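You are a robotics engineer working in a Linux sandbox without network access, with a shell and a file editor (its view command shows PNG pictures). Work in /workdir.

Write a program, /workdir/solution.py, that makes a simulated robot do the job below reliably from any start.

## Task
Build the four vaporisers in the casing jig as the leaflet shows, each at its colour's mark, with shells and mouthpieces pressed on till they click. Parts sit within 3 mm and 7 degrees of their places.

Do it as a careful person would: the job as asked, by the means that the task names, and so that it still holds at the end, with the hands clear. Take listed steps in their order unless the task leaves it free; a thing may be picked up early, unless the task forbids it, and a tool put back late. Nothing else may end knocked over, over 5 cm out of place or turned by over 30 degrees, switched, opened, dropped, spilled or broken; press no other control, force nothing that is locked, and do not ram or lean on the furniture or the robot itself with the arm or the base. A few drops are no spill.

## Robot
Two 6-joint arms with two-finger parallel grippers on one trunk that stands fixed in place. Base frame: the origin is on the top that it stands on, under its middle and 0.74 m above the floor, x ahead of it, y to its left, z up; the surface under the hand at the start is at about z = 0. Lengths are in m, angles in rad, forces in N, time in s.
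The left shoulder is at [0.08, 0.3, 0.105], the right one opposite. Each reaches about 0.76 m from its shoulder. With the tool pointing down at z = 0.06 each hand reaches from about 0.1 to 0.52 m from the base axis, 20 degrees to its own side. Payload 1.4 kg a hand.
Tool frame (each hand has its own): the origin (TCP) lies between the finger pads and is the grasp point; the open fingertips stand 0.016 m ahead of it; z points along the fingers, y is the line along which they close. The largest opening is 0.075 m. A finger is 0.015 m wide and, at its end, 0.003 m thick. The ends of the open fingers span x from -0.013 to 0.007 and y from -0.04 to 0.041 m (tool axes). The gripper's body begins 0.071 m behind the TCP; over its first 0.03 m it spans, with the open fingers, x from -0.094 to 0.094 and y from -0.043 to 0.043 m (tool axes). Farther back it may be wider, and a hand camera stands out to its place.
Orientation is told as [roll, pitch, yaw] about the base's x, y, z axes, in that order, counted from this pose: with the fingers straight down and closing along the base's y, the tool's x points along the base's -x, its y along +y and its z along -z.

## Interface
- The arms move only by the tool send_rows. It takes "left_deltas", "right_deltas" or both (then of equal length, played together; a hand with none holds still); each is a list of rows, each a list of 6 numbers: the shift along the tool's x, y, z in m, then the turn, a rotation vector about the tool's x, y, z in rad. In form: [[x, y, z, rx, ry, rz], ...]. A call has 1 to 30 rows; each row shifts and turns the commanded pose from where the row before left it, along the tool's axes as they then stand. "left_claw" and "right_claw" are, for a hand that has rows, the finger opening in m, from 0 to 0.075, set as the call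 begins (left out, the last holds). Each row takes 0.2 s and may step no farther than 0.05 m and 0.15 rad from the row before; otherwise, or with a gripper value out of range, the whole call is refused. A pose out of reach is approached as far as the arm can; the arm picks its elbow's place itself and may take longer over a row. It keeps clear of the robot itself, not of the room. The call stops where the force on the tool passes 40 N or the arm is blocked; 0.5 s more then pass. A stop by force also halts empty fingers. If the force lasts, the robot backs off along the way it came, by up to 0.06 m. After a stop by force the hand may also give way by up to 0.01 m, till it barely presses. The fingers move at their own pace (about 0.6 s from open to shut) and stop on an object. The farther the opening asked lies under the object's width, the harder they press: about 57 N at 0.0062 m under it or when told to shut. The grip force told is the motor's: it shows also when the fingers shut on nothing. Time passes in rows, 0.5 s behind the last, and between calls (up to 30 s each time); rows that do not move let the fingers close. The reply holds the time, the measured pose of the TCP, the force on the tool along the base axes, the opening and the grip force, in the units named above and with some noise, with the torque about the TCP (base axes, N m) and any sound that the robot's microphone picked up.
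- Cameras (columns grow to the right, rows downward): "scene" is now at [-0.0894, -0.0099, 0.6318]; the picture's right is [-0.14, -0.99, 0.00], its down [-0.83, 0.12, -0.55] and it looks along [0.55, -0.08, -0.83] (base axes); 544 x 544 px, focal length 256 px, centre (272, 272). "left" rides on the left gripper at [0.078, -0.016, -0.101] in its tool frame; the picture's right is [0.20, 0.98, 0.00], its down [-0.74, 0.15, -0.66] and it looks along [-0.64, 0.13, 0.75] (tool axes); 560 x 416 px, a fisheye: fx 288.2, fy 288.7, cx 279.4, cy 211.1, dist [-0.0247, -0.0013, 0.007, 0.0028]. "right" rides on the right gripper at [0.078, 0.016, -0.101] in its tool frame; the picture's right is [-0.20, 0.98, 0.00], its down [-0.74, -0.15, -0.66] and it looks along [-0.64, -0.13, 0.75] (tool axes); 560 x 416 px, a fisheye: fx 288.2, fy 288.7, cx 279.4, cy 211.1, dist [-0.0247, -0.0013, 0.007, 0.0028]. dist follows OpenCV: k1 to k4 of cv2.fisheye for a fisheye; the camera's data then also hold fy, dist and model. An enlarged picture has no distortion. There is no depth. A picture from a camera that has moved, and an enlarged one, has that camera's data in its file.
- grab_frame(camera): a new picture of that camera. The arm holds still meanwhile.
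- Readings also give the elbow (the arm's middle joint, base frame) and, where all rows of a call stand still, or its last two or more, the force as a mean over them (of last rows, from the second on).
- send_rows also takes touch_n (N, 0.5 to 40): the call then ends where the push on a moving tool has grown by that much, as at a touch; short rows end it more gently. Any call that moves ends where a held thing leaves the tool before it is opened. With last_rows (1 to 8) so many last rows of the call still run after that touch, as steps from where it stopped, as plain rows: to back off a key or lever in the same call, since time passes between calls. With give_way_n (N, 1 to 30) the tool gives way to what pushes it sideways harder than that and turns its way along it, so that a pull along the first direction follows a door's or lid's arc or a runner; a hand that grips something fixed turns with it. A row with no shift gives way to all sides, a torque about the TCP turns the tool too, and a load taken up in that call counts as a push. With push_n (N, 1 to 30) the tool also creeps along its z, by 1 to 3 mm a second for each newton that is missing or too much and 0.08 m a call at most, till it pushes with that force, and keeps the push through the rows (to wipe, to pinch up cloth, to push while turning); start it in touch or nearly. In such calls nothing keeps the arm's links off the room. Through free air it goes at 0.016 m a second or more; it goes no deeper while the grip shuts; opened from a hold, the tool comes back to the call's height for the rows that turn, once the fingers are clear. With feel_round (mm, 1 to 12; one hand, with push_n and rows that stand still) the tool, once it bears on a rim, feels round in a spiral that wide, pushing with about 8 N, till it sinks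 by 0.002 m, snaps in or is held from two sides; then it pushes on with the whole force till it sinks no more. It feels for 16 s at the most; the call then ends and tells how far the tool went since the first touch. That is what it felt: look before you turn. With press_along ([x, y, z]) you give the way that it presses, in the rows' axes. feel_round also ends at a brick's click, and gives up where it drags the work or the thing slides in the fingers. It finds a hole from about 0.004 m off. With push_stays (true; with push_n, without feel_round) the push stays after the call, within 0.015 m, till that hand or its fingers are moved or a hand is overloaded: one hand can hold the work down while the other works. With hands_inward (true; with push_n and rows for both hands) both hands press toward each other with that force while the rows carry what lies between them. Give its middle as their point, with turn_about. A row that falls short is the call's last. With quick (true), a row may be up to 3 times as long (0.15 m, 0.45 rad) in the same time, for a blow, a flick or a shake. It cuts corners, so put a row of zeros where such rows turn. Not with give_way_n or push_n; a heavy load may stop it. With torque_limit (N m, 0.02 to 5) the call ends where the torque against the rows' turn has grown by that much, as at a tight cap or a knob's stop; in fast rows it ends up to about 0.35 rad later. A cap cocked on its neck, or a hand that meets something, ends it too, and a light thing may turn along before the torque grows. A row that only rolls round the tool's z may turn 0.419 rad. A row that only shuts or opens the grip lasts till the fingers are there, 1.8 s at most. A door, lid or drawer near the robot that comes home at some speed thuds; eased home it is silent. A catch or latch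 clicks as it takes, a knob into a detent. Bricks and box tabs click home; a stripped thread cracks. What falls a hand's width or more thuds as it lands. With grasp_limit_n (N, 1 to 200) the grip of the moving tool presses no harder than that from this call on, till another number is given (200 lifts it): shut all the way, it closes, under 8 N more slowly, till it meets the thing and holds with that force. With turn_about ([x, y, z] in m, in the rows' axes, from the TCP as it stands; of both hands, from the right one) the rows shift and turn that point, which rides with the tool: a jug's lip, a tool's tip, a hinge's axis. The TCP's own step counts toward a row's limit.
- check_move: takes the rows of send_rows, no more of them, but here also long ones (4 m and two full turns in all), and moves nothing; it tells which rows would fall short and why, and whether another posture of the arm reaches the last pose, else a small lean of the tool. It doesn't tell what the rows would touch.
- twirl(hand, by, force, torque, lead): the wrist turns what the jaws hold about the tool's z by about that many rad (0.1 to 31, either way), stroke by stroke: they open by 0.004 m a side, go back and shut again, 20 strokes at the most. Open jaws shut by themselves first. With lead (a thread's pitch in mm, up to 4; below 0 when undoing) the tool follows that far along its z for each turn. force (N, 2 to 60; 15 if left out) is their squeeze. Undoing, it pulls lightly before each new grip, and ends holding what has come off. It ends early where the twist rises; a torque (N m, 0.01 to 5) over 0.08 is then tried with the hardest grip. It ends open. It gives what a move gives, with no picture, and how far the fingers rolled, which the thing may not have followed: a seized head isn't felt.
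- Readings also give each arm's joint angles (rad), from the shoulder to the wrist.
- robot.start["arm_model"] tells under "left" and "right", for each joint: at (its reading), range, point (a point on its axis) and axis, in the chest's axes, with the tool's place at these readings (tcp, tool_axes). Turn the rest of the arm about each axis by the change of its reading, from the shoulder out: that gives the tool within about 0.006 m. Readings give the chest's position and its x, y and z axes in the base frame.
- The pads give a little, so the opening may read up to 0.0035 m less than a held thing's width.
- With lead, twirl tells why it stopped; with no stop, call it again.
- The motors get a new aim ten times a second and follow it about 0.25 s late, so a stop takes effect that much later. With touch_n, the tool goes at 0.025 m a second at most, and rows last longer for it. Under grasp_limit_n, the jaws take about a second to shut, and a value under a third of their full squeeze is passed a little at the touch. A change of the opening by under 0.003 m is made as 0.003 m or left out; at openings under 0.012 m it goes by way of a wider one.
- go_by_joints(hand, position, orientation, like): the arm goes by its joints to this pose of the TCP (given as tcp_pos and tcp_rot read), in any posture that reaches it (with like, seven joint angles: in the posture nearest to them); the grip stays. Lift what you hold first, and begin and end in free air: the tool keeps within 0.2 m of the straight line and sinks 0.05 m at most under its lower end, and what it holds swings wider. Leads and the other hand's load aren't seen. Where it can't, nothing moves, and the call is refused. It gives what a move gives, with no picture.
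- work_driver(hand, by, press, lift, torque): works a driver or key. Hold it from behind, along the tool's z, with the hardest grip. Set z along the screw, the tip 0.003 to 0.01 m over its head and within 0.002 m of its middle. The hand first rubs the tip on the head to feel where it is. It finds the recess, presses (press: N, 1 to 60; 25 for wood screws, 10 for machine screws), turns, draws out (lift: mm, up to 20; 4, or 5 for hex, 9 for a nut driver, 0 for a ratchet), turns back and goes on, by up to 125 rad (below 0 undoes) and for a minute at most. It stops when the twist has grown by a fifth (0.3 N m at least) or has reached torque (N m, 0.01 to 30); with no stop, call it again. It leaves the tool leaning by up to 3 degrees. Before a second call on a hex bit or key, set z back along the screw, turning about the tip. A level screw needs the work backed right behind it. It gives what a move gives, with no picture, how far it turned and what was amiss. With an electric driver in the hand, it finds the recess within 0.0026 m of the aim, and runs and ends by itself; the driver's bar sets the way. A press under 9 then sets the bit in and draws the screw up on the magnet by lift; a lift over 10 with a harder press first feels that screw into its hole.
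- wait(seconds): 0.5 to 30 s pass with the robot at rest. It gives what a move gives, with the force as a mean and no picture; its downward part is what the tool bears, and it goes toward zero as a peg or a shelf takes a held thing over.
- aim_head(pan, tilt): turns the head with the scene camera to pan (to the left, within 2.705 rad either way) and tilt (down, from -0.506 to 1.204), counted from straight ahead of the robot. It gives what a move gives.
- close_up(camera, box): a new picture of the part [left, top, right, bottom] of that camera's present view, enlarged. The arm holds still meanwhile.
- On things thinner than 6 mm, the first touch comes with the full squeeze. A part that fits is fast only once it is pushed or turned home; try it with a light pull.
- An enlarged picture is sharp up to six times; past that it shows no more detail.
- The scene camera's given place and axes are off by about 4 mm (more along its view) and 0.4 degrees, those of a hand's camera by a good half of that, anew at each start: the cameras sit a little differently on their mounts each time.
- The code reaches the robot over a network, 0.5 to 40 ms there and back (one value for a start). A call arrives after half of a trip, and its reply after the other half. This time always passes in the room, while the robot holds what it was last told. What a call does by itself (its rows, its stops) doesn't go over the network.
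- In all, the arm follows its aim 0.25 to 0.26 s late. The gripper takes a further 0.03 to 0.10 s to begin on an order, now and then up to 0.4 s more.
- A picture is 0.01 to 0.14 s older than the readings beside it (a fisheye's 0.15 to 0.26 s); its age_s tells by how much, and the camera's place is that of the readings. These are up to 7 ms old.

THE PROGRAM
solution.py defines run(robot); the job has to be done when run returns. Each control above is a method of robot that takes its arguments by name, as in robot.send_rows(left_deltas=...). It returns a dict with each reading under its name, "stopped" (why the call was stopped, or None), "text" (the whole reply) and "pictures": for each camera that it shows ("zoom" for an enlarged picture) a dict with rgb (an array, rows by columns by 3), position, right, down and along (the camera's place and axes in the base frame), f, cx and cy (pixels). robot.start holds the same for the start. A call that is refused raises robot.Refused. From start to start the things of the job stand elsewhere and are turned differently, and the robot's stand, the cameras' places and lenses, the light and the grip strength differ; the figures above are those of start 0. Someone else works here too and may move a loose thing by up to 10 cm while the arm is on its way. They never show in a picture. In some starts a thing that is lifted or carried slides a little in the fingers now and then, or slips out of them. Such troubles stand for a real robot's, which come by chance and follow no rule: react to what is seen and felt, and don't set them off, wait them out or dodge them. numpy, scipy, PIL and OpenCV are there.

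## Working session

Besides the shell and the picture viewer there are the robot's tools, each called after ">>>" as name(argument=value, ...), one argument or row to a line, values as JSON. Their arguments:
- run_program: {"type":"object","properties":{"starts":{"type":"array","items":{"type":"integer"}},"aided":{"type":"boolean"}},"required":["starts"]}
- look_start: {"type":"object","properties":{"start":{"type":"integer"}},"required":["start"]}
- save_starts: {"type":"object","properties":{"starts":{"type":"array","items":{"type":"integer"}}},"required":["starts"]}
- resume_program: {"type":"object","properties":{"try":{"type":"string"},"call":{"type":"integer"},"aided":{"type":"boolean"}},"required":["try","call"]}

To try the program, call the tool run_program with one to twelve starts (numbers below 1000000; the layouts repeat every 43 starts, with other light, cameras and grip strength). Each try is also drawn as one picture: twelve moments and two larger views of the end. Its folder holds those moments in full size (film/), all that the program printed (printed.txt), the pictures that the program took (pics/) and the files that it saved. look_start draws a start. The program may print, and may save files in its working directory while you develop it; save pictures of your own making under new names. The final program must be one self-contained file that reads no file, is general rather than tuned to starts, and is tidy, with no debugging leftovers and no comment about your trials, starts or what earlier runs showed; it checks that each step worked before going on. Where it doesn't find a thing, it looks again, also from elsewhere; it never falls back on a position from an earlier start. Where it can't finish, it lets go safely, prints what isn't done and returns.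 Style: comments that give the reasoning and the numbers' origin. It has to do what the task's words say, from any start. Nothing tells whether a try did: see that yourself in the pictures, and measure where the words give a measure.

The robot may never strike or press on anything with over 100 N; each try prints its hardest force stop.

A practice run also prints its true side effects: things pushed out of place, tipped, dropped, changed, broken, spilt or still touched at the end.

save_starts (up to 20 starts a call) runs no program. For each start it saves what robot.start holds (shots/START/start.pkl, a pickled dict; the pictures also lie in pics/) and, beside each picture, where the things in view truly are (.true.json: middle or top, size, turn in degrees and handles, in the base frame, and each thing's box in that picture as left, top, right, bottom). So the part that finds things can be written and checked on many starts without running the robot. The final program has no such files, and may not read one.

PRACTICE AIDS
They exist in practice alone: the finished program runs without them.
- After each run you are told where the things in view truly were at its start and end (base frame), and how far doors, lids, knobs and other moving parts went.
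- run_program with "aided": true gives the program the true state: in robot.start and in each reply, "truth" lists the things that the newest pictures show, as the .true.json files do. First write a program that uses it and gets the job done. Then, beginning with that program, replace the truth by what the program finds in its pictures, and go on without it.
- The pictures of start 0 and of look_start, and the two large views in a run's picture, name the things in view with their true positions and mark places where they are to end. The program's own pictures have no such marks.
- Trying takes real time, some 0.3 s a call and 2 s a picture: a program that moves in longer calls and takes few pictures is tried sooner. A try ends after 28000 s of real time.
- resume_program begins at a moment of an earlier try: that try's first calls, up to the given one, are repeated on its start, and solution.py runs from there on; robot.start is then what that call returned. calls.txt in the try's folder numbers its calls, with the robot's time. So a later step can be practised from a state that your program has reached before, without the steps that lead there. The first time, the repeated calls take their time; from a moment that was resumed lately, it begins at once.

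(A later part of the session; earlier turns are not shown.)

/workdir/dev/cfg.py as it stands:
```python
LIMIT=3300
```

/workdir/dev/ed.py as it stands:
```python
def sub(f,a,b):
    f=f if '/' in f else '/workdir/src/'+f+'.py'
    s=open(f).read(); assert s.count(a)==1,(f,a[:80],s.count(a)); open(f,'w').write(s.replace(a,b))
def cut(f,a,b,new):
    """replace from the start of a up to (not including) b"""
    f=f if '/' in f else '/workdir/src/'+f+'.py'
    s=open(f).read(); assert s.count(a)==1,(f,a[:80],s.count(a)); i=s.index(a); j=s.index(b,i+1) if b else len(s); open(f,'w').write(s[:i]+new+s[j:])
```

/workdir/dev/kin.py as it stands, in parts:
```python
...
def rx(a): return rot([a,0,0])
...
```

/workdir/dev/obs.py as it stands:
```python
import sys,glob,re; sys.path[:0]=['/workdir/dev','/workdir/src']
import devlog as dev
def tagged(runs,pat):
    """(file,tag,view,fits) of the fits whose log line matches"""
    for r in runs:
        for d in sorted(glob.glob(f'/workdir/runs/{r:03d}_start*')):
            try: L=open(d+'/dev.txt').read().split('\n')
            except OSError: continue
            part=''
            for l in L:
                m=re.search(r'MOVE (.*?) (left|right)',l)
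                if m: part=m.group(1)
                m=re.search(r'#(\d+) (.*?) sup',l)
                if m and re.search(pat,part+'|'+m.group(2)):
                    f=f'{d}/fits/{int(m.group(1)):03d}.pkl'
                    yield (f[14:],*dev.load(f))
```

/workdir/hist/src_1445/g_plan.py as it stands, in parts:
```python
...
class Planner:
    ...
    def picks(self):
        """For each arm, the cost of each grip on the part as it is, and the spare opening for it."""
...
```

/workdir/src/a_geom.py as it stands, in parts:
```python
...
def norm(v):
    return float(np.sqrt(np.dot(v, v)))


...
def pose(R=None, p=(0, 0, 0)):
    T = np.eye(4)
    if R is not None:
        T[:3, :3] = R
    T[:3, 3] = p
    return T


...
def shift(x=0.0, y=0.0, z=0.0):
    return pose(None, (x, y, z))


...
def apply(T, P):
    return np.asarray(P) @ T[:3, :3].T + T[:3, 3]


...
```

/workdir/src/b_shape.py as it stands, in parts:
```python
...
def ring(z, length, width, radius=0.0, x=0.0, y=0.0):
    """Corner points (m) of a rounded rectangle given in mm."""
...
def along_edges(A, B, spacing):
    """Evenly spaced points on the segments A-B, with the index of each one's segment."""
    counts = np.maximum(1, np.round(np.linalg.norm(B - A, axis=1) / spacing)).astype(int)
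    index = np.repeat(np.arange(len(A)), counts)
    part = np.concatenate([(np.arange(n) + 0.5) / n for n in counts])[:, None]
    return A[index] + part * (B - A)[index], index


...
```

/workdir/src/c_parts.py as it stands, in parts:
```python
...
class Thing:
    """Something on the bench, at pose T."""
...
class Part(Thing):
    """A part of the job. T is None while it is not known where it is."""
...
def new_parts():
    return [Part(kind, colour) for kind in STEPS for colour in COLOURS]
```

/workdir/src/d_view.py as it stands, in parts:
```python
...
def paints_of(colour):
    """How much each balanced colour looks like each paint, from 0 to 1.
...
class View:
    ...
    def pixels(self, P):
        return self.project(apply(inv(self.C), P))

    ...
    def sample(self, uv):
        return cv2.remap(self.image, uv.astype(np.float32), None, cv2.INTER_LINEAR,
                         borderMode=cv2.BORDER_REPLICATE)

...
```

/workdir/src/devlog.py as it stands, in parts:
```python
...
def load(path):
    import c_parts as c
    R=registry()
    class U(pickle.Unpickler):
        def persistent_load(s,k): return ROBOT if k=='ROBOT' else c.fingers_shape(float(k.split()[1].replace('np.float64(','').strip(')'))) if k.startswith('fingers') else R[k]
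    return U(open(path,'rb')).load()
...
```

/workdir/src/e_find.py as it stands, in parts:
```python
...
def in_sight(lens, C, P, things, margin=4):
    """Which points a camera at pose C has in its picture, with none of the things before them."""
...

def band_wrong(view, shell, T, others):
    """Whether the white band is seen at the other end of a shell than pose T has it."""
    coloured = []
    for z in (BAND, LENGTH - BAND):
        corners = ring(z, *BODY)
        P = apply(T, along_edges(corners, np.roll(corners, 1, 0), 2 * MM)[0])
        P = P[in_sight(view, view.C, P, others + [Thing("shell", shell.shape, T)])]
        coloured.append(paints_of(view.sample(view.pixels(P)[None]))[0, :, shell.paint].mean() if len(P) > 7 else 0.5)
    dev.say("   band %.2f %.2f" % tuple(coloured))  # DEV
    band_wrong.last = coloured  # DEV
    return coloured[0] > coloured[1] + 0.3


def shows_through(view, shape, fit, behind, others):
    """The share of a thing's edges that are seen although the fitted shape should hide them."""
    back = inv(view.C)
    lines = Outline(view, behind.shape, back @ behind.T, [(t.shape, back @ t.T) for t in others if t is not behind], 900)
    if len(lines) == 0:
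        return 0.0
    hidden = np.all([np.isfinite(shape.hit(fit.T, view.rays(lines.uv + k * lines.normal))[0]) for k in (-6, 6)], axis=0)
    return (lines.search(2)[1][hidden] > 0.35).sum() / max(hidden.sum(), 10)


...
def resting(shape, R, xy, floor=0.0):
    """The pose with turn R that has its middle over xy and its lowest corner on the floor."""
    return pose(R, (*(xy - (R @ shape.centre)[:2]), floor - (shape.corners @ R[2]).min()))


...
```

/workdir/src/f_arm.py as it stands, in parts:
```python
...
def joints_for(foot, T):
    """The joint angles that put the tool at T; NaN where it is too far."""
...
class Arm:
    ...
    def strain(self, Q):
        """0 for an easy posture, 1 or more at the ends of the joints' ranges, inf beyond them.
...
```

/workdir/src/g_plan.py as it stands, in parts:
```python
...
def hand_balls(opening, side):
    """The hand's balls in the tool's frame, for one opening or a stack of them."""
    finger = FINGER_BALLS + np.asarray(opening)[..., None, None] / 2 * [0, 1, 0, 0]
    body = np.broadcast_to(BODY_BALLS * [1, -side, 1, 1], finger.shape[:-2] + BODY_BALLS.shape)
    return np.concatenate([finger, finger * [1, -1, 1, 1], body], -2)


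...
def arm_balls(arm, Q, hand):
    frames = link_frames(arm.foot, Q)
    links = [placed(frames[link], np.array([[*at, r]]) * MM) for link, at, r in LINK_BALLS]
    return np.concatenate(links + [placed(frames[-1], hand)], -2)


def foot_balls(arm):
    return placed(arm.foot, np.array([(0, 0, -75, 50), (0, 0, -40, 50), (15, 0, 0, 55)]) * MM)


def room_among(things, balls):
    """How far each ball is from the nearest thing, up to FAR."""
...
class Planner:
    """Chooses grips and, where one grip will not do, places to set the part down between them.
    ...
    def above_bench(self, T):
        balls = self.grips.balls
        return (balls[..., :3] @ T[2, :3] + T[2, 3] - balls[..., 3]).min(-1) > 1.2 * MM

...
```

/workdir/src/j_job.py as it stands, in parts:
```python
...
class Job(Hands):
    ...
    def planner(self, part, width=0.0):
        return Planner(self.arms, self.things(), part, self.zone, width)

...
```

```bash
cd /workdir; export OMP_NUM_THREADS=1 OPENBLAS_NUM_THREADS=1; cat > /tmp/t1.py <<'E'
import sys; sys.path[:0]=['/workdir/dev','/workdir/src']
from obs import *
from j_job import *
out=[]
for f,tag,view,fits in tagged([18],r'\|\w+ shell'):
    fit=fits[0]; v,shape,guess,prior,others,slack=fit.args
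    part=next(p for p in new_parts() if p.name==tag)
    th=[Thing('',s,view.C@T) for s,T in others]
    a=band_wrong(view,part,view.C@fit.T,th); x=band_wrong.last
    b=band_wrong(view,part,view.C@fit.T@shift(z=LENGTH*MM)@pose(rx(np.pi)),th)
    out.append('%.2f/%.2f%s'%(*x,'' if (not a and b) else ' !%s sup%.2f'%(f,fit.support)))
print(' '.join(out))
E
python3 /tmp/t1.py; cat dev/dettest.py; ls /tmp/lay*
```

```text
0.00/0.89 0.00/0.79 0.00/0.04 !018_start0/fits/076.pkl sup0.87 0.00/0.51 0.00/0.88 0.00/0.00 !018_start0/fits/087.pkl sup0.87 0.00/0.42 0.00/0.76 0.00/0.87 0.00/0.65 0.50/0.50 !018_start0/fits/101.pkl sup0.83 0.00/0.33 0.00/0.62 0.00/0.54 0.00/0.80 0.01/0.83 0.00/0.85 0.00/0.76 0.00/0.03 !018_start1/fits/093.pkl sup0.85 0.00/0.32 0.00/0.34 0.00/0.00 !018_start1/fits/103.pkl sup0.51 0.00/0.46 0.00/0.70 0.00/0.86 0.00/0.22 !018_start2/fits/080.pkl sup0.87 0.00/0.46 0.00/0.85 0.00/0.37 0.00/0.44 0.00/0.53 0.00/0.84 0.00/0.91 0.00/0.85 0.00/0.75 0.00/0.83 0.00/0.77 0.00/0.65 0.00/0.00 !018_start2/fits/120.pkl sup0.78 0.00/0.19 !018_start2/fits/121.pkl sup0.77 0.00/0.43 0.50/0.50 !018_start3/fits/102.pkl sup0.84 0.00/0.92 0.00/0.85 0.50/0.50 !018_start3/fits/113.pkl sup1.00 0.00/0.41 0.00/0.71 0.00/0.47 0.00/0.70 0.00/0.80 0.00/0.87 0.86/0.00 !018_start3/fits/136.pkl sup0.03 0.00/0.87 0.00/0.90 0.00/0.86 0.00/0.86 0.00/0.80 0.00/0.69
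import sys; sys.path.insert(0,'/workdir/dev')
from scn import *
import kin
def arm_things(q=[0,-0.45,1.3,0.9,0,0]):
    out=[]
    for h in ('left','right'):
        k=kin.Kin(h); F=k.frames(np.array(q,float))
        out.append(Thing('base',Shape([block(MIXED,0,135,80,84,20,x=8)],spacing=1),shift(*k.base[:2],0)))
        out.append(Thing('upper',Shape([block(MIXED,10,300,85,85,15)],spacing=1),F[1]))
    out.append(Thing('pole',Shape([block(MIXED,0,40,108,108,53)],spacing=1),shift(0.004,0,0)))
    return out
def detect(s):
    v,J,F,L=scene(s); t0=time.time()
    flat=[Thing('jig',JIG,J),Thing('rack',RACK,locate(v,RACK,J@shift(0,0.114),spread([15,15,.5],[.1,.1,4]),slack=30*MM).world),
      Thing('leaflet',LEAFLET,J@shift(0,0.22))]+[Thing('plate',Shape([block(BLACK,0,3,72,204)],spacing=1),shift(0.06,y)) for y in (-.3,.3)]
    def zone(P):
        x,y,_=apply(inv(J),P); return -0.37<x<0.52 and y<(0.225 if abs(x)<0.21 else 0.4) and P[0]>-0.05
    S=Search(v,flat,arm_things(),zone,0.75); parts=new_parts(); found=S.run(parts)
    return v,J,L,S,parts,time.time()-t0
if __name__=='__main__':
  out={}
  for s in [int(a) for a in sys.argv[1:]]:
    v,J,L,S,parts,dt=detect(s)
    truth={}
    for p in L:
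        for o in p['truth'] or []: truth[tuple(o['centre'])]=o
    print('start',s,'found',sum(p.T is not None for p in parts),'truth',len(truth),'time %.1f'%dt,'missing',[p.name for p in parts if p.T is None])
    D=[];used=set()
    for c,o in truth.items():
        cand=[p for p in parts if p.T is not None and o['name'].endswith(p.name)]
        if not cand: print('   no',o['name'],c); continue
        p=min(cand,key=lambda p:norm(p.middle-c)); D.append((o,p,p.middle-c)); used.add(p)
    off=np.median([d[2] for d in D],0)
    for o,p,d in D:
        tilt=np.arccos(np.clip(p.T[2,2],-1,1))/DEG; yaw=np.arctan2(p.T[1,0],p.T[0,0])/DEG; dy=wrap(yaw-o['yaw'],180 if p.kind.symmetric else 360)
        if norm(d-off)>5*MM or abs(tilt-o['tilt'])>7 or abs(dy)>8: print('   ',o['name'],o['centre'],((d-off)/MM).round(1),'tilt',o['tilt'],round(tilt),'dyaw',round(dy))
    print('    off',(off/MM).round(1))
    im=show(v,[(p.shape,inv(v.C)@p.T) for p in parts if p.T is not None]); cv2.imwrite(f'/tmp/det{s}.png',im)
    pickle.dump(dict(J=J,rack=S.flat[1].T,parts=[p.T for p in parts]),open(f'/tmp/lay{s}.pkl','wb'))
/tmp/lay0.pkl
/tmp/lay1.pkl
/tmp/lay10.pkl
/tmp/lay11.pkl
/tmp/lay12.pkl
/tmp/lay13.pkl
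/tmp/lay14.pkl
/tmp/lay2.pkl
/tmp/lay3.pkl
/tmp/lay5.pkl
/tmp/lay6.pkl
/tmp/lay7.pkl
```

```bash
cd /workdir; export OMP_NUM_THREADS=1 OPENBLAS_NUM_THREADS=1; python3 - <<'E'
import sys; sys.path.insert(0,'/workdir/dev')
from ed import *
cut('e_find','def band_wrong(','def shows_through','''def band_wrong(view, shell, T, others):
    """Whether a shell shows its colour where pose T has the white band, and less so near its other end."""
    coloured = []
    for z, unseen in ((BAND, 0.0), (LENGTH - BAND, 0.3)):
        corners = ring(z, *BODY)
        P = apply(T, along_edges(corners, np.roll(corners, 1, 0), 2 * MM)[0])
        uv = view.pixels(P[in_sight(view, view.C, P, others + [Thing(shell.name, shell.shape, T)])])
        coloured.append(paints_of(view.sample(uv[None]))[0, :, shell.paint].mean() if len(uv) > 7 else unseen)
    dev.say("   band %.2f %.2f" % tuple(coloured))  # DEV
    return coloured[0] > coloured[1] + 0.3


''')
E
(cd dev; python3 dettest.py 0 1 2 3 5 6 > /tmp/d1.txt 2>&1 & python3 dettest.py 7 10 11 12 13 14 > /tmp/d2.txt 2>&1; wait); cat /tmp/d1.txt /tmp/d2.txt | grep -v "  off"
```

```text
start 0 found 19 truth 16 time 22.9 missing ['purple end cap']
   no purple end cap (0.085, -0.011, 0.009)
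start 1 found 18 truth 16 time 22.8 missing ['purple end cap', 'core']
   no purple end cap (0.454, 0.17, 0.009)
    padded core [0.399, 0.148, 0.04] [ -15.4 -106.2  -11.8] tilt 0 67 dyaw 154
start 2 found 20 truth 16 time 23.0 missing []
start 3 found 18 truth 16 time 24.3 missing ['purple end cap', 'top seal']
   no purple end cap (0.072, 0.077, 0.009)
    padded core [0.531, -0.452, 0.04] [ 0.7  0.5 -0. ] tilt 0 1 dyaw 179
start 5 found 19 truth 16 time 22.7 missing ['top seal']
    top seal [0.111, -0.414, 0.007] [94.1 18.4  0. ] tilt 0 1 dyaw 17
start 6 found 20 truth 16 time 24.0 missing []
start 7 found 20 truth 16 time 23.1 missing []
start 10 found 20 truth 16 time 24.6 missing []
    padded core [0.368, 0.142, 0.04] [-0.4 -0.1  0.1] tilt 0 0 dyaw -180
start 11 found 20 truth 16 time 21.9 missing []
start 12 found 20 truth 16 time 21.3 missing []
    padded core [0.149, 0.417, 0.04] [-1.8 -0.   0. ] tilt 0 0 dyaw 180
start 13 found 20 truth 16 time 24.2 missing []
start 14 found 19 truth 16 time 19.2 missing ['yellow end cap']
   no yellow end cap (0.157, 0.335, 0.009)
```

```bash
cd /workdir; export OMP_NUM_THREADS=1 OPENBLAS_NUM_THREADS=1; cat > dev/reachmap.py <<'E'
"""cheapest pick of an upright part over the bench near the robot (worst heading)"""
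import sys,glob,time; sys.path[:0]=['/workdir/src','/workdir/dev']
import devlog as dev
from j_job import *
job=dev.load(sorted(glob.glob('/workdir/runs/018_start0/ck*.pkl'))[0])[0]
for a in job.arms: a.barred=np.zeros((0,6))
kind=eval(sys.argv[1]); R=eval(sys.argv[2]) if len(sys.argv)>2 else np.eye(3); part=Part(kind,RED)
ys=np.arange(0,-0.46,-0.04)
print('     ',' '.join('%7.2f'%y for y in ys))
for x in np.arange(0.18,-0.03,-0.04):
    row=[]
    for y in ys:
        if np.hypot(x-0.06,y+0.3)<0.085 or np.hypot(x,y)<0.08: row.append('   .   '); continue
        c=[]
        for yaw in (0,45,90,135):
            part.T=resting(part.shape,rz(yaw*DEG)@R,np.array([x,y]),0.003*(0.024<x<0.094 and y<-0.2))
            P=Planner(job.arms,job.base+[job.jig],part,job.zone); c.append(min(P.picks[a][0].min() for a in job.arms))
        row.append('%3.1f/%3.1f'%(min(c),max(c)))
    print('%5.2f'%x,' '.join(row))
E
python3 dev/reachmap.py SEAL > /tmp/r1.txt & python3 dev/reachmap.py CAP > /tmp/r2.txt; wait; cat /tmp/r1.txt /tmp/r2.txt
```

```text
         0.00   -0.04   -0.08   -0.12   -0.16   -0.20   -0.24   -0.28   -0.32   -0.36   -0.40   -0.44
 0.18 0.0/0.0 0.0/0.0 0.0/0.0 0.0/0.0 0.0/0.0 0.0/0.2 0.1/0.4 0.4/0.8 0.3/0.8 0.2/0.5 0.0/0.3 0.0/0.1
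 0.14 0.0/0.0 0.0/0.0 0.0/0.0 0.0/0.0 0.0/0.2 0.0/0.4 0.5/0.9    .       .    0.6/1.3 0.3/0.8 0.0/0.3
 0.10 0.0/0.3 0.0/0.3 0.0/0.2 0.0/0.3 0.1/0.4 0.6/1.6    .       .       .       .    1.3/1.8 0.1/0.4
 0.06    .       .    0.0/0.4 0.0/0.5 0.2/0.9 1.3/2.4    .       .       .       .    0.8/1.9 0.3/0.6
 0.02    .       .    0.4/1.0 0.2/0.9 0.6/1.2 2.1/2.6    .       .       .       .    1.0/1.8 0.2/0.4
-0.02    .       .    1.5/2.2 0.7/1.6 0.9/1.5 1.5/2.1 2.0/2.5    .       .    1.1/2.0 0.6/0.9 0.0/0.3
         0.00   -0.04   -0.08   -0.12   -0.16   -0.20   -0.24   -0.28   -0.32   -0.36   -0.40   -0.44
 0.18 -0.4/-0.4 -0.4/-0.4 -0.4/-0.4 -0.4/-0.4 -0.4/-0.4 -0.4/-0.2 -0.4/-0.0 -0.3/-0.0 -0.1/-0.0 -0.2/-0.0 -0.4/-0.1 -0.4/-0.3
 0.14 -0.4/-0.4 -0.4/-0.4 -0.4/-0.4 -0.4/-0.4 -0.4/-0.2 -0.4/0.0 -0.4/0.2    .       .    0.2/0.6 -0.1/0.2 -0.4/-0.2
 0.10 -0.4/-0.2 -0.4/-0.2 -0.4/-0.2 -0.4/-0.1 -0.4/0.0 -0.3/1.1    .       .       .       .    0.7/1.1 -0.3/-0.0
 0.06    .       .    -0.4/0.0 -0.4/0.1 -0.2/0.5 0.9/2.1    .       .       .       .    0.4/1.3 -0.2/0.2
 0.02    .       .    -0.1/1.3 -0.2/0.4 0.1/0.6 1.8/2.3    .       .       .       .    0.2/1.4 -0.3/0.0
-0.02    .       .    1.1/1.4 -0.1/1.2 0.3/1.1 0.9/1.6 1.3/2.1    .       .    0.7/2.2 -0.0/0.3 -0.4/-0.1
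```

```bash
cd /workdir; cp -r src hist/src_1645; echo "LIMIT=3600" > dev/cfg.py
```

```text
(no output)
```

>>> run_program(
  starts=[17,18,9,4],
  aided=true,
)

```text
start 17: the program ran to its end; ended at 1282 s after 987 calls; force stops 0; side effects: none; picture: runs/019_start17/film.png
truly, at the start (base frame, m): red end cap middle [0.182, -0.2, 0.009], turned 137.0 degrees; padded core middle [0.266, -0.23, 0.046], turned -55.0 degrees; top seal middle [0.107, -0.523, 0.007], turned -37.0 degrees; yellow end cap middle [0.123, -0.188, 0.009], turned 27.0 degrees; padded core middle [0.479, -0.251, 0.04], turned 119.0 degrees; top seal middle [0.172, -0.457, 0.007], turned 154.0 degrees; blue end cap middle [0.269, -0.001, 0.009], turned 103.0 degrees; padded core middle [0.493, -0.606, 0.04], turned 123.0 degrees; top seal middle [0.218, -0.395, 0.007], turned -39.0 degrees; purple end cap middle [0.294, -0.131, 0.009], turned -38.0 degrees; padded core middle [0.369, -0.427, 0.04], turned 116.0 degrees; top seal middle [0.15, -0.297, 0.007], turned 73.0 degrees; red shell middle [0.465, -0.094, 0.012], turned 0.0 degrees; red mouthpiece middle [0.473, -0.487, 0.01], turned -37.0 degrees; yellow shell middle [0.183, 0.006, 0.012], turned -68.0 degrees; yellow mouthpiece middle [0.338, -0.641, 0.015], turned -111.0 degrees
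truly, at the end (base frame, m): red end cap middle [0.303, -0.217, 0.015], turned 89.0 degrees; padded core middle [0.303, -0.341, 0.049], turned -90.0 degrees; top seal middle [0.303, -0.218, 0.087], turned 89.0 degrees; yellow end cap middle [0.303, -0.279, 0.015], turned -90.0 degrees; padded core middle [0.303, -0.28, 0.049], turned -90.0 degrees; top seal middle [0.303, -0.28, 0.087], turned -90.0 degrees; blue end cap middle [0.303, -0.341, 0.015], turned 90.0 degrees; padded core middle [0.303, -0.403, 0.049], turned -90.0 degrees; top seal middle [0.303, -0.34, 0.087], turned 89.0 degrees; purple end cap middle [0.303, -0.403, 0.015], turned 90.0 degrees; padded core middle [0.303, -0.217, 0.049], turned -91.0 degrees; top seal middle [0.304, -0.403, 0.087], turned 90.0 degrees; red shell middle [0.303, -0.217, 0.053], turned 89.0 degrees; red mouthpiece middle [0.303, -0.217, 0.1], turned -91.0 degrees; yellow shell middle [0.303, -0.279, 0.053], turned -90.0 degrees; yellow mouthpiece middle [0.303, -0.279, 0.1], turned 89.0 degrees
Looking again: the blue end cap slipped out of the right hand.
Looking again: the fingers missed the top seal.
Looking again: the fingers missed the top seal.
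Looking again: the fingers missed the top seal.
Looking again: the fingers missed the top seal.
All four vaporisers are built.

start 18: the program ran to its end; ended at 1188 s after 962 calls; force stops 5, the hardest at 69 N; side effects: none; picture: runs/019_start18/film.png
truly, at the start (base frame, m): red end cap middle [0.262, -0.242, 0.009], turned -89.0 degrees; padded core middle [0.324, -0.55, 0.04], turned 2.0 degrees; top seal middle [0.227, -0.329, 0.007], turned -6.0 degrees; yellow end cap middle [0.178, -0.305, 0.009], turned 96.0 degrees; padded core middle [0.221, -0.425, 0.04], turned -159.0 degrees; top seal middle [0.327, -0.604, 0.007], turned 61.0 degrees; blue end cap middle [0.041, -0.151, 0.009], turned -161.0 degrees; padded core middle [0.217, -0.472, 0.04], turned -18.0 degrees; top seal middle [0.353, -0.434, 0.007], turned 15.0 degrees; purple end cap middle [0.307, -0.135, 0.009], turned -22.0 degrees; padded core middle [0.509, -0.705, 0.04], turned 85.0 degrees; top seal middle [0.174, -0.646, 0.007], turned -84.0 degrees; red shell middle [0.474, -0.225, 0.012], turned 60.0 degrees; red mouthpiece middle [0.437, -0.576, 0.01], turned 132.0 degrees; yellow shell middle [0.388, -0.184, 0.012], turned 39.0 degrees; blue shell middle [0.366, -0.253, 0.012], turned -45.0 degrees
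truly, at the end (base frame, m): red end cap middle [0.303, -0.317, 0.015], turned 90.0 degrees; padded core middle [0.303, -0.379, 0.049], turned -92.0 degrees; top seal middle [0.303, -0.504, 0.087], turned 90.0 degrees; yellow end cap middle [0.303, -0.379, 0.015], turned -91.0 degrees; padded core middle [0.303, -0.44, 0.049], turned -90.0 degrees; top seal middle [0.303, -0.441, 0.087], turned 90.0 degrees; padded core middle [0.303, -0.316, 0.049], turned -90.0 degrees; top seal middle [0.303, -0.316, 0.087], turned -90.0 degrees; purple end cap middle [0.303, -0.503, 0.015], turned -90.0 degrees; padded core middle [0.303, -0.503, 0.049], turned -90.0 degrees; top seal middle [0.303, -0.379, 0.087], turned -94.0 degrees; red shell middle [0.303, -0.317, 0.053], turned 90.0 degrees; red mouthpiece middle [0.303, -0.317, 0.1], turned -90.0 degrees; yellow shell middle [0.303, -0.379, 0.053], turned 87.0 degrees; yellow mouthpiece middle [0.303, -0.379, 0.1], turned 86.0 degrees; blue shell middle [0.303, -0.441, 0.053], turned -90.0 degrees
All four vaporisers are built.

start 9: the program ran to its end; ended at 1331 s after 1072 calls; force stops 0; side effects: none; picture: runs/019_start9/film.png
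truly, at the start (base frame, m): red end cap middle [0.183, 0.036, 0.009], turned -170.0 degrees; padded core middle [0.224, -0.052, 0.04], turned -71.0 degrees; top seal middle [0.481, -0.13, 0.007], turned 66.0 degrees; yellow end cap middle [0.187, 0.168, 0.009], turned 177.0 degrees; padded core middle [0.476, -0.06, 0.04], turned -108.0 degrees; top seal middle [0.415, -0.284, 0.007], turned -23.0 degrees; blue end cap middle [0.148, 0.299, 0.009], turned 21.0 degrees; padded core middle [0.241, -0.191, 0.04], turned 15.0 degrees; top seal middle [0.134, -0.097, 0.007], turned 169.0 degrees; purple end cap middle [0.087, -0.014, 0.009], turned -165.0 degrees; padded core middle [0.332, 0.175, 0.009], turned 171.0 degrees; top seal middle [0.367, -0.37, 0.007], turned 55.0 degrees; red shell middle [0.424, 0.22, 0.012], turned 2.0 degrees; red mouthpiece middle [0.421, -0.191, 0.01], turned -111.0 degrees; yellow shell middle [0.246, 0.294, 0.012], turned 9.0 degrees; yellow mouthpiece middle [0.354, -0.251, 0.01], turned 28.0 degrees
truly, at the end (base frame, m): red end cap middle [0.303, 0.083, 0.015], turned -89.0 degrees; padded core middle [0.303, 0.084, 0.049], turned -89.0 degrees; top seal middle [0.303, -0.104, 0.087], turned 91.0 degrees; yellow end cap middle [0.303, 0.021, 0.015], turned 90.0 degrees; padded core middle [0.304, 0.021, 0.049], turned -90.0 degrees; top seal middle [0.304, 0.021, 0.087], turned 89.0 degrees; blue end cap middle [0.148, 0.299, 0.009], turned 21.0 degrees; padded core middle [0.303, -0.103, 0.049], turned -89.0 degrees; top seal middle [0.303, 0.084, 0.087], turned 92.0 degrees; purple end cap middle [0.303, -0.103, 0.015], turned -90.0 degrees; padded core middle [0.332, 0.175, 0.009], turned 171.0 degrees; top seal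 middle [0.367, -0.37, 0.007], turned 55.0 degrees; red shell middle [0.303, 0.083, 0.053], turned -89.0 degrees; red mouthpiece middle [0.303, 0.083, 0.1], turned -88.0 degrees; yellow shell middle [0.303, 0.021, 0.053], turned -91.0 degrees; yellow mouthpiece middle [0.303, 0.021, 0.1], turned -91.0 degrees
Looking again: the left arm would meet the robot itself.
Looking again: the left arm would meet the robot itself.
Looking again: the left arm stopped on its way: out of reach.
Looking again: the left arm would meet the robot itself.
Looking again: the fingers missed the blue end cap.
Looking again: the left arm would meet the robot itself.
Looking again: the fingers missed the blue end cap.
Looking again: the left arm would meet the robot itself.
Looking again: the left arm stopped on its way: out of reach.
Looking again: no end cap that is still needed can be gripped.
Looking again: the yellow shell does not go home.
Looking again: the purple shell slipped out of the right hand.
Looking again: the purple shell is not where it was seen.
Looking again: the fingers missed the purple shell.
Looking again: the red mouthpiece slipped out of the right hand.
Looking again: the right arm would meet the robot itself.
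Not done: blue from its end cap on.

start 4: the program ran to its end; ended at 1032 s after 838 calls; force stops 0; side effects: none; picture: runs/019_start4/film.png
truly, at the start (base frame, m): red end cap middle [0.144, -0.04, 0.009], turned 178.0 degrees; padded core middle [0.477, 0.023, 0.04], turned -37.0 degrees; top seal middle [0.321, -0.357, 0.007], turned -53.0 degrees; yellow end cap middle [0.16, -0.132, 0.009], turned 17.0 degrees; padded core middle [0.125, 0.008, 0.04], turned -31.0 degrees; top seal middle [0.525, -0.291, 0.007], turned 86.0 degrees; blue end cap middle [0.205, 0.002, 0.009], turned -55.0 degrees; padded core middle [0.278, -0.191, 0.04], turned -155.0 degrees; top seal middle [0.483, -0.085, 0.007], turned -55.0 degrees; purple end cap middle [0.192, 0.361, 0.009], turned 137.0 degrees; padded core middle [0.471, -0.208, 0.04], turned -46.0 degrees; top seal middle [0.296, -0.236, 0.007], turned 176.0 degrees; red shell middle [0.475, 0.101, 0.012], turned -93.0 degrees; red mouthpiece middle [0.384, -0.179, 0.01], turned 82.0 degrees; yellow shell middle [0.266, 0.211, 0.012], turned -80.0 degrees; yellow mouthpiece middle [0.477, -0.328, 0.01], turned 71.0 degrees
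truly, at the end (base frame, m): red end cap middle [0.303, 0.083, 0.015], turned 90.0 degrees; yellow end cap middle [0.303, 0.021, 0.015], turned -89.0 degrees; padded core middle [0.303, 0.022, 0.049], turned -89.0 degrees; top seal middle [0.303, -0.041, 0.087], turned 90.0 degrees; blue end cap middle [0.303, -0.041, 0.015], turned -90.0 degrees; padded core middle [0.303, 0.084, 0.049], turned -90.0 degrees; top seal middle [0.483, -0.085, 0.007], turned -55.0 degrees; purple end cap middle [0.192, 0.361, 0.009], turned 137.0 degrees; padded core middle [0.471, -0.208, 0.04], turned -46.0 degrees; red shell middle [0.303, 0.083, 0.053], turned -90.0 degrees; red mouthpiece middle [0.303, 0.083, 0.1], turned -90.0 degrees; yellow shell middle [0.303, 0.021, 0.053], turned -88.0 degrees; yellow mouthpiece middle [0.303, 0.021, 0.1], turned -87.0 degrees; blue shell middle [0.303, -0.041, 0.053], turned -90.0 degrees; blue mouthpiece middle [0.303, -0.041, 0.1], turned -90.0 degrees; purple shell middle [0.44, 0.185, 0.012], turned 53.0 degrees
Looking again: the yellow end cap is not where it was seen.
Looking again: no end cap that is still needed can be gripped.
Looking again: no end cap that is still needed can be gripped.
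Looking again: no end cap that is still needed can be gripped.
Looking again: no end cap that is still needed can be gripped.
Not done: purple from its end cap on.
```

```bash
cd /workdir; for s in 4 9; do echo == $s; grep -E "MOVE|REPLAN|TROUBLE|doubt|scene;|   [!?] |found" runs/019_start$s/dev.txt | cut -c1-190 | awk '/MOVE.*core/{exit} {print}' | grep -v "found.*\(core\|shell\|seal\|mouth\)"; done
```

```text
== 4
   7   71 found yellow end cap [ 161. -125.    9.] tilt 0 
   7   71 found red end cap [143. -33.   9.] tilt 0 
   7   71 found blue end cap [204.   9.   9.] tilt 0 
   7   71 found purple end cap [185. 366.   9.] tilt 180 
   7   71    #3 scene; missing []
  91  157 MOVE blue end cap right cost -0.2 width 24 height 8 lean 0 final
 123  204 MOVE yellow end cap right cost -0.2 width 24 height 8 lean 6 final
 132  213    #24 scene; missing ['yellow end cap']
 132  214    #25 scene; missing ['yellow end cap']
 132  214 TROUBLE the yellow end cap is not where it was seen
 138  225    doubt core 0.52 130 (-0.1 -0.2 0.2)mm (-0.3 0.7 0.1)deg
 138  226 found yellow end cap [ 67. -95.   9.] tilt 0 
 138  226    #26 scene; missing []
 138  232 MOVE red end cap left cost 0.1 width 24 height 8 lean 6 final
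 169  277 MOVE yellow end cap left cost 0.3 width 24 height 8 lean 0 final
== 9
   7   67 found yellow end cap [192. 165.   9.] tilt 1 
   7   67 found red end cap [187.  33.   9.] tilt 0 
   7   67 found blue end cap [152. 295.   9.] tilt 0 
   7   67    #3 scene; missing ['purple end cap']
  98  153 found purple end cap [ 91. -17.   9.] tilt 1 
  98  153    #18 scene; missing []
  98  160 MOVE yellow end cap left cost -0.2 width 24 height 8 lean 0 final
 133  212 MOVE red end cap left cost -0.2 width 24 height 8 lean 0 final
 161  254 MOVE purple end cap right cost 0.8 width 24 height 8 lean 12 final
 193  302 MOVE blue end cap left cost 3.7 width 38 height 8 lean 24 via tilt 0 at [175.  70.]
 201  313    ? left hand would fall short: row 22 (row 22: the arm would meet the robot's body; short by 0.007 m and 0.035 rad; no clear posture reaches the last pose from here; it does with
 201  313 TROUBLE the left arm would meet the robot itself
 205  322    doubt core 0.41 115 (0.1 0.2 0.0)mm (0.3 0.3 -0.6)deg
 205  324    #34 scene; missing []
 205  328 MOVE blue end cap left cost 9.0 width 38 height 8 lean 18 via tilt 0 at [190. 145.]
 205  337    ? left hand would fall short: row 18 (row 18: the arm would meet the robot's body; short by 0.004 m and 0.017 rad; no clear posture reaches the last pose from here; it does with
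 205  337 TROUBLE the left arm would meet the robot itself
 216  347    doubt core 0.38 125 (0.2 -0.1 0.1)mm (-0.2 0.0 0.3)deg
 216  349    #35 scene; missing []
 216  352 MOVE blue end cap left cost 10.8 width 38 height 8 lean 30 via tilt 0 at [175.  70.]
 227  361    ! left hand out of reach, approached as far as the arm can: row 21 (row 21: the arm would meet the robot's body; short by 0.003 m and 0.017 rad)
 228  362 TROUBLE the left arm stopped on its way: out of reach
 234  374    doubt core 0.35 127 (0.2 -0.1 -0.2)mm (-0.1 0.0 0.4)deg
 234  375    #36 scene; missing []
 234  379 MOVE blue end cap left cost 14.2 width 34 height 14 lean 18 via tilt 0 at [190. 145.]
 234  387    ? left hand would fall short: row 18 (row 18: the arm would meet the robot's body; short by 0.006 m and 0.035 rad; no clear posture reaches the last pose from here; it does with
 234  387 TROUBLE the left arm would meet the robot itself
 244  396    doubt core 0.37 130 (0.3 0.5 -0.4)mm (0.9 0.1 0.3)deg
 244  398    #37 scene; missing []
 244  400 MOVE blue end cap left cost 15.9 width 34 height 14 lean 24 via tilt 0 at [175.  70.]
 258  413    ! left hand out of reach, approached as far as the arm can: row 2 (row 2: the arm would meet the robot's body; short by 0.005 m and 0.0 rad)
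 258  414    ! left hand out of reach, approached as far as the arm can: row 1 (row 1: the arm would meet the robot's body; short by 0.004 m and 0.0 rad)
 261  416 TROUBLE the fingers missed the blue end cap
 266  425    doubt core 0.35 127 (0.2 -0.1 -0.2)mm (-0.1 -0.0 0.5)deg
 266  427    #39 scene; missing []
 266  431 MOVE blue end cap left cost 17.3 width 34 height 14 lean 18 via tilt 0 at [190. 145.]
 266  438    ? left hand would fall short: row 20 (row 20: the arm would meet the robot's body; short by 0.008 m and 0.035 rad; no clear posture reaches the last pose from here; it does with
 266  438 TROUBLE the left arm would meet the robot itself
 277  446    doubt core 0.35 127 (0.2 -0.1 -0.2)mm (-0.1 0.2 0.5)deg
 277  448    #40 scene; missing []
 277  452 MOVE blue end cap left cost 19.1 width 34 height 14 lean 24 via tilt 0 at [175.  70.]
 291  464    ! left hand out of reach, approached as far as the arm can: row 1 (row 1: the arm would meet the robot's body; short by 0.004 m and 0.0 rad)
 294  467 TROUBLE the fingers missed the blue end cap
 299  477    doubt core 0.39 128 (0.3 0.5 -0.4)mm (0.9 0.2 0.3)deg
 299  479    #42 scene; missing []
 299  483 MOVE blue end cap left cost 20.1 width 34 height 14 lean 18 via tilt 0 at [190. 145.]
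 299  492    ? left hand would fall short: row 23 (row 23: the arm would meet the robot's body; short by 0.006 m and 0.017 rad; no clear posture reaches the last pose from here; it does with
 299  492 TROUBLE the left arm would meet the robot itself
 310  505    doubt core 0.35 127 (0.2 -0.1 -0.1)mm (-0.1 -0.1 0.5)deg
 310  507    #43 scene; missing []
 310  511 MOVE blue end cap left cost 22.0 width 34 height 14 lean 24 via tilt 0 at [175.  70.]
 323  524    ! left hand out of reach, approached as far as the arm can: row 21 (row 21: the arm would meet the robot's body; short by 0.009 m and 0.035 rad)
 324  525 TROUBLE the left arm stopped on its way: out of reach
 330  538    doubt core 0.38 130 (0.1 0.3 -0.2)mm (0.5 0.2 -0.1)deg
 330  540    #44 scene; missing []
 330  543 MOVE yellow shell right cost 2.7 width 38 height 60 lean 48 via tilt 0 at [145. 115.]
 350  573 REPLAN yellow shell right cost 2.2 width 38 height 0 lean 40 via tilt 0 at [145. 115.]
 364  596 TROUBLE no end cap that is still needed can be gripped
 370  609    doubt core 0.36 125 (0.1 1.5 -0.8)mm (2.0 0.7 -0.6)deg
 370  611    #50 scene; missing []
```

View /workdir/runs/019_start4/film.png

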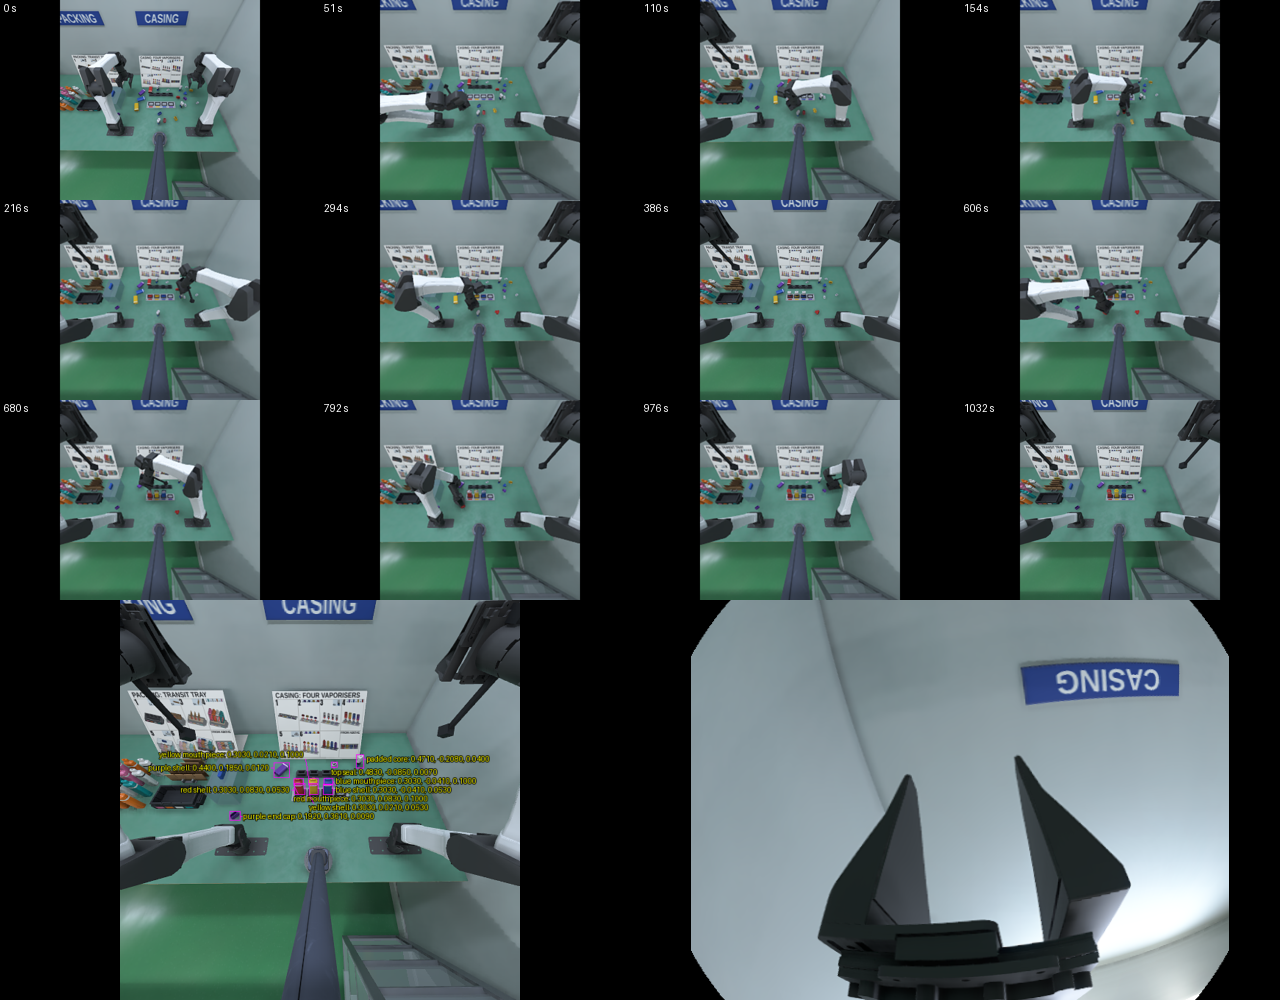

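```bash
cd /workdir; export OMP_NUM_THREADS=1 OPENBLAS_NUM_THREADS=1; grep -E "CK" runs/019_start9/dev.txt | head -8;  grep -E "CK" runs/019_start4/dev.txt | head -8; cat > dev/why.py <<'E'
"""why.py CK 'part name' : the grips on a part, arm by arm"""
import sys,glob,time; sys.path[:0]=['/workdir/src','/workdir/dev']
import devlog as dev
from j_job import *
job=dev.load('/workdir/runs/'+sys.argv[1])[0]
part=[p for p in job.parts if p.name==sys.argv[2]][int(sys.argv[3]) if len(sys.argv)>3 else 0]
print(part.middle,'tilt',np.degrees(np.arccos(part.T[2,2])),'yaw',np.degrees(np.arctan2(part.T[1,0],part.T[0,0])))
P=job.planner(part); G=P.grips; ok=P.above_bench(part.T)
for arm,other in zip(job.arms,job.arms[::-1]):
    print(arm.hand, 'barred',len(arm.barred))
    for i in np.flatnonzero(ok):
        tool=part.T@G.G[i]; Q=joints_for(arm.foot,np.array([tool,tool@shift(z=-BACK),shift(z=LIFT)@tool]))
        if np.isnan(Q).any() or (np.minimum(Q-LOWEST,HIGHEST-Q).min()<-0.15) or G.cost[i]>1.5: continue
        B=arm_balls(arm,Q,hand_balls(G.width[i]+0.008,arm.side)); n=len(LINK_BALLS)
        def d(X,Y):
            M=np.linalg.norm(X[...,:,None,:3]-Y[...,None,:,:3],axis=-1)-X[...,:,None,3]-Y[...,None,:,3]; return M.min()*1e3
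        rooms={t.name:room_among([t],B).min() for t in P.things}; k=min(rooms,key=rooms.get)
        print('  %3d w%.0f h%.0f lean %3.0f cost %.1f strain %.1f'%(i,G.width[i]*1e3,G.height[i]*1e3,np.degrees(G.lean[i])*np.sign(G.G[i][2,0]),P.picks[arm][0][i],arm.strain(Q).max()),Q[0].round(2),'%s %.0f'%(k,rooms[k]*1e3),'foot %.0f upper %.0f robot %.0f'%(d(B[:,n-3:],foot_balls(arm)),d(B[:,n-3:],B[:,:3]),d(B,P.spaces[arm].robot)))
E
python3 dev/why.py 019_start9/$(ls runs/019_start9 | grep ck | sed -n 7p) 'blue end cap'
```

```text
  98  153    CK 55 stock
 121  185    CK 67 hover yellow end cap
 133  206    CK 82 built yellow end cap
 150  232    CK 92 hover red end cap
 161  249    CK 105 built red end cap
 183  280    CK 118 hover purple end cap
 193  298    CK 130 built purple end cap
 205  324    CK 145 stock
  91  149    CK 51 stock
 113  180    CK 63 hover blue end cap
 123  198    CK 76 built blue end cap
 138  226    CK 92 stock
 158  253    CK 102 hover red end cap
 169  273    CK 116 built red end cap
 187  300    CK 127 hover yellow end cap
 199  323    CK 142 built yellow end cap
[0.15 0.29 0.01] tilt 0.46763333593371503 yaw 20.62060577008338
left barred 0
   48 w24 h8 lean -36 cost inf strain inf [-0.77 -1.27  2.81  1.3  -0.54 -1.05] pole 40 foot -57 upper -22 robot 167
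   50 w24 h8 lean -30 cost inf strain 1.3 [-0.38 -1.23  2.79  1.19 -0.33 -0.67] pole 40 foot -47 upper -3 robot 173
   52 w24 h8 lean -24 cost inf strain 1.0 [-0.16 -1.11  2.77  1.12 -0.19 -0.48] pole 40 foot -42 upper 1 robot 180
   54 w24 h8 lean -18 cost inf strain 1.0 [-0.03 -0.96  2.74  1.08 -0.1  -0.38] pole 40 foot -37 upper -4 robot 187
   56 w24 h8 lean -12 cost inf strain 1.0 [ 0.04 -0.8   2.7   1.05 -0.05 -0.31] lid 29 foot -34 upper -9 robot 191
   58 w24 h8 lean  -6 cost inf strain 0.9 [ 0.1  -0.65  2.66  1.04 -0.01 -0.26] lid 18 foot -30 upper -12 robot 183
   60 w24 h8 lean   0 cost inf strain 0.8 [ 0.13 -0.5   2.61  1.04  0.01 -0.22] lid 7 foot -26 upper -13 robot 183
   62 w24 h8 lean   6 cost inf strain 0.7 [ 0.16 -0.36  2.57  1.05  0.03 -0.19] lid -0 foot -22 upper -12 robot 191
   64 w24 h8 lean  12 cost inf strain 0.6 [ 0.18 -0.23  2.51  1.07  0.05 -0.17] lid -3 foot -16 upper -11 robot 205
   65 w24 h8 lean  12 cost inf strain inf [-1.07 -1.16  2.81  1.45 -0.19  1.72] pole 40 foot -69 upper -22 robot 177
   66 w24 h8 lean  18 cost inf strain 0.6 [ 0.2  -0.1   2.46  1.1   0.06 -0.15] lid -10 foot -7 upper -9 robot 222
   67 w24 h8 lean  18 cost inf strain inf [-1.63 -1.07  2.84  1.48 -0.28  1.14] pole 40 foot -64 upper -33 robot 151
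   68 w24 h8 lean  24 cost inf strain 0.6 [ 0.21  0.03  2.41  1.13  0.07 -0.13] lid -18 foot 3 upper -5 robot 235
   69 w24 h8 lean  24 cost inf strain inf [-1.99 -0.9   2.88  1.45 -0.29  0.75] pole 40 foot -63 upper -34 robot 140
   70 w24 h8 lean  30 cost inf strain 0.5 [ 0.22  0.15  2.36  1.17  0.08 -0.11] lid -28 foot 13 upper -1 robot 240
   71 w24 h8 lean  30 cost inf strain inf [-2.19 -0.69  2.9   1.37 -0.28  0.53] pole 40 foot -64 upper -30 robot 135
   72 w24 h8 lean  36 cost inf strain 0.6 [ 0.23  0.27  2.3   1.21  0.09 -0.1 ] lid -42 foot 25 upper 3 robot 244
   73 w24 h8 lean  36 cost inf strain 3.1 [-2.31 -0.48  2.91  1.27 -0.27  0.39] pole 40 foot -72 upper -32 robot 123
  170 w38 h8 lean -30 cost inf strain 1.9 [ 0.63 -0.68  2.7   1.29  0.51  1.88] pole 40 foot -33 upper 10 robot 104
  172 w38 h8 lean -24 cost inf strain 1.4 [ 0.41 -0.76  2.7   1.24  0.43  1.63] pole 40 foot -35 upper 16 robot 113
  174 w38 h8 lean -18 cost inf strain 1.2 [ 0.18 -0.79  2.7   1.19  0.32  1.39] pole 40 foot -34 upper 19 robot 148
  175 w38 h8 lean -18 cost inf strain inf [-0.12 -0.65  2.66  1.29 -0.26 -2.06] pole 40 foot -32 upper 8 robot 213
  176 w38 h8 lean -12 cost inf strain 1.0 [-0.03 -0.77  2.69  1.15  0.21  1.18] pole 40 foot -32 upper 21 robot 190
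  177 w38 h8 lean -12 cost inf strain 1.9 [ 0.08 -0.73  2.68  1.26 -0.19 -1.85] pole 40 foot -33 upper 14 robot 184
  178 w38 h8 lean  -6 cost inf strain 1.0 [-0.21 -0.71  2.68  1.13  0.1   1.  ] pole 40 foot -27 upper 23 robot 213
  179 w38 h8 lean  -6 cost inf strain 1.2 [ 0.3  -0.77  2.69  1.24 -0.09 -1.62] pole 40 foot -33 upper 18 robot 148
  180 w38 h8 lean   0 cost inf strain 1.0 [-0.35 -0.62  2.66  1.11  0.02  0.86] pole 40 foot -21 upper 27 robot 207
  181 w38 h8 lean   0 cost inf strain 1.2 [ 0.53 -0.76  2.71  1.21  0.01 -1.4 ] pole 40 foot -34 upper 19 robot 114
  182 w38 h8 lean   6 cost inf strain 0.9 [-0.47 -0.51  2.63  1.09 -0.05  0.74] pole 40 foot -16 upper 17 robot 202
  183 w38 h8 lean   6 cost inf strain 1.1 [ 0.73 -0.71  2.72  1.19  0.1  -1.2 ] pole 40 foot -35 upper 15 robot 92
  184 w38 h8 lean  12 cost inf strain 0.9 [-0.56 -0.39  2.61  1.09 -0.11  0.65] yellow shell 38 foot -10 upper 9 robot 197
  185 w38 h8 lean  12 cost inf strain 1.1 [ 0.9  -0.62  2.72  1.17  0.18 -1.02] pole 40 foot -34 upper 14 robot 95
  186 w38 h8 lean  18 cost 2.8 strain 0.8 [-0.63 -0.26  2.58  1.09 -0.16  0.57] yellow shell 28 foot -4 upper 3 robot 193
  187 w38 h8 lean  18 cost inf strain 1.0 [ 1.04 -0.5   2.72  1.14  0.24 -0.87] pole 40 foot -34 upper 15 robot 113
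  188 w38 h8 lean  24 cost 2.4 strain 0.8 [-0.68 -0.13  2.54  1.1  -0.19  0.5 ] yellow shell 25 foot -3 upper -0 robot 188
  189 w38 h8 lean  24 cost inf strain 1.0 [ 1.14 -0.37  2.71  1.12  0.29 -0.74] pole 40 foot -31 upper 16 robot 142
  190 w38 h8 lean  30 cost 2.6 strain 0.7 [-0.72 -0.01  2.5   1.11 -0.22  0.44] yellow shell 18 foot -0 upper -3 robot 183
  191 w38 h8 lean  30 cost inf strain 1.0 [ 1.22 -0.22  2.69  1.1   0.33 -0.64] pole 40 foot -28 upper 19 robot 175
  192 w38 h8 lean  36 cost inf strain 0.7 [-0.76  0.12  2.46  1.13 -0.25  0.39] yellow shell 19 foot 5 upper -5 robot 177
  193 w38 h8 lean  36 cost inf strain 1.0 [ 1.28 -0.07  2.67  1.09  0.35 -0.55] pole 40 foot -23 upper 23 robot 211
  240 w20 h14 lean -24 cost inf strain 1.0 [-0.16 -1.1   2.74  1.14 -0.19 -0.48] pole 40 foot -38 upper 0 robot 180
  242 w20 h14 lean -18 cost inf strain 1.0 [-0.03 -0.95  2.71  1.1  -0.1  -0.38] pole 40 foot -32 upper -4 robot 187
  244 w20 h14 lean -12 cost inf strain 1.0 [ 0.05 -0.8   2.68  1.08 -0.05 -0.31] lid 36 foot -31 upper -10 robot 191
  246 w20 h14 lean  -6 cost inf strain 0.9 [ 0.1  -0.66  2.64  1.07 -0.01 -0.26] lid 18 foot -26 upper -13 robot 182
  248 w20 h14 lean   0 cost inf strain 0.8 [ 0.13 -0.51  2.59  1.08  0.01 -0.22] lid 7 foot -22 upper -13 robot 183
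  250 w20 h14 lean   6 cost inf strain 0.7 [ 0.16 -0.37  2.55  1.09  0.03 -0.19] lid -0 foot -18 upper -13 robot 191
  252 w20 h14 lean  12 cost inf strain 0.7 [ 0.18 -0.24  2.5   1.11  0.05 -0.17] lid -3 foot -12 upper -11 robot 203
  253 w20 h14 lean  12 cost inf strain inf [-1.06 -1.15  2.78  1.47 -0.19  1.73] pole 40 foot -71 upper -23 robot 179
  254 w20 h14 lean  18 cost inf strain 0.6 [ 0.2  -0.11  2.45  1.13  0.06 -0.15] lid -9 foot -3 upper -8 robot 220
  255 w20 h14 lean  18 cost inf strain inf [-1.62 -1.07  2.82  1.5  -0.28  1.14] pole 40 foot -69 upper -34 robot 152
right barred 0
  165 w38 h8 lean -48 cost inf strain 0.0 [ 1.31  0.89  1.14  0.39 -0.45 -0.45] yellow shell 38 foot 364 upper 196 robot -24
  167 w38 h8 lean -42 cost inf strain 0.1 [ 1.32  0.98  0.91  0.62 -0.39 -0.47] pole 40 foot 386 upper 206 robot -29
```

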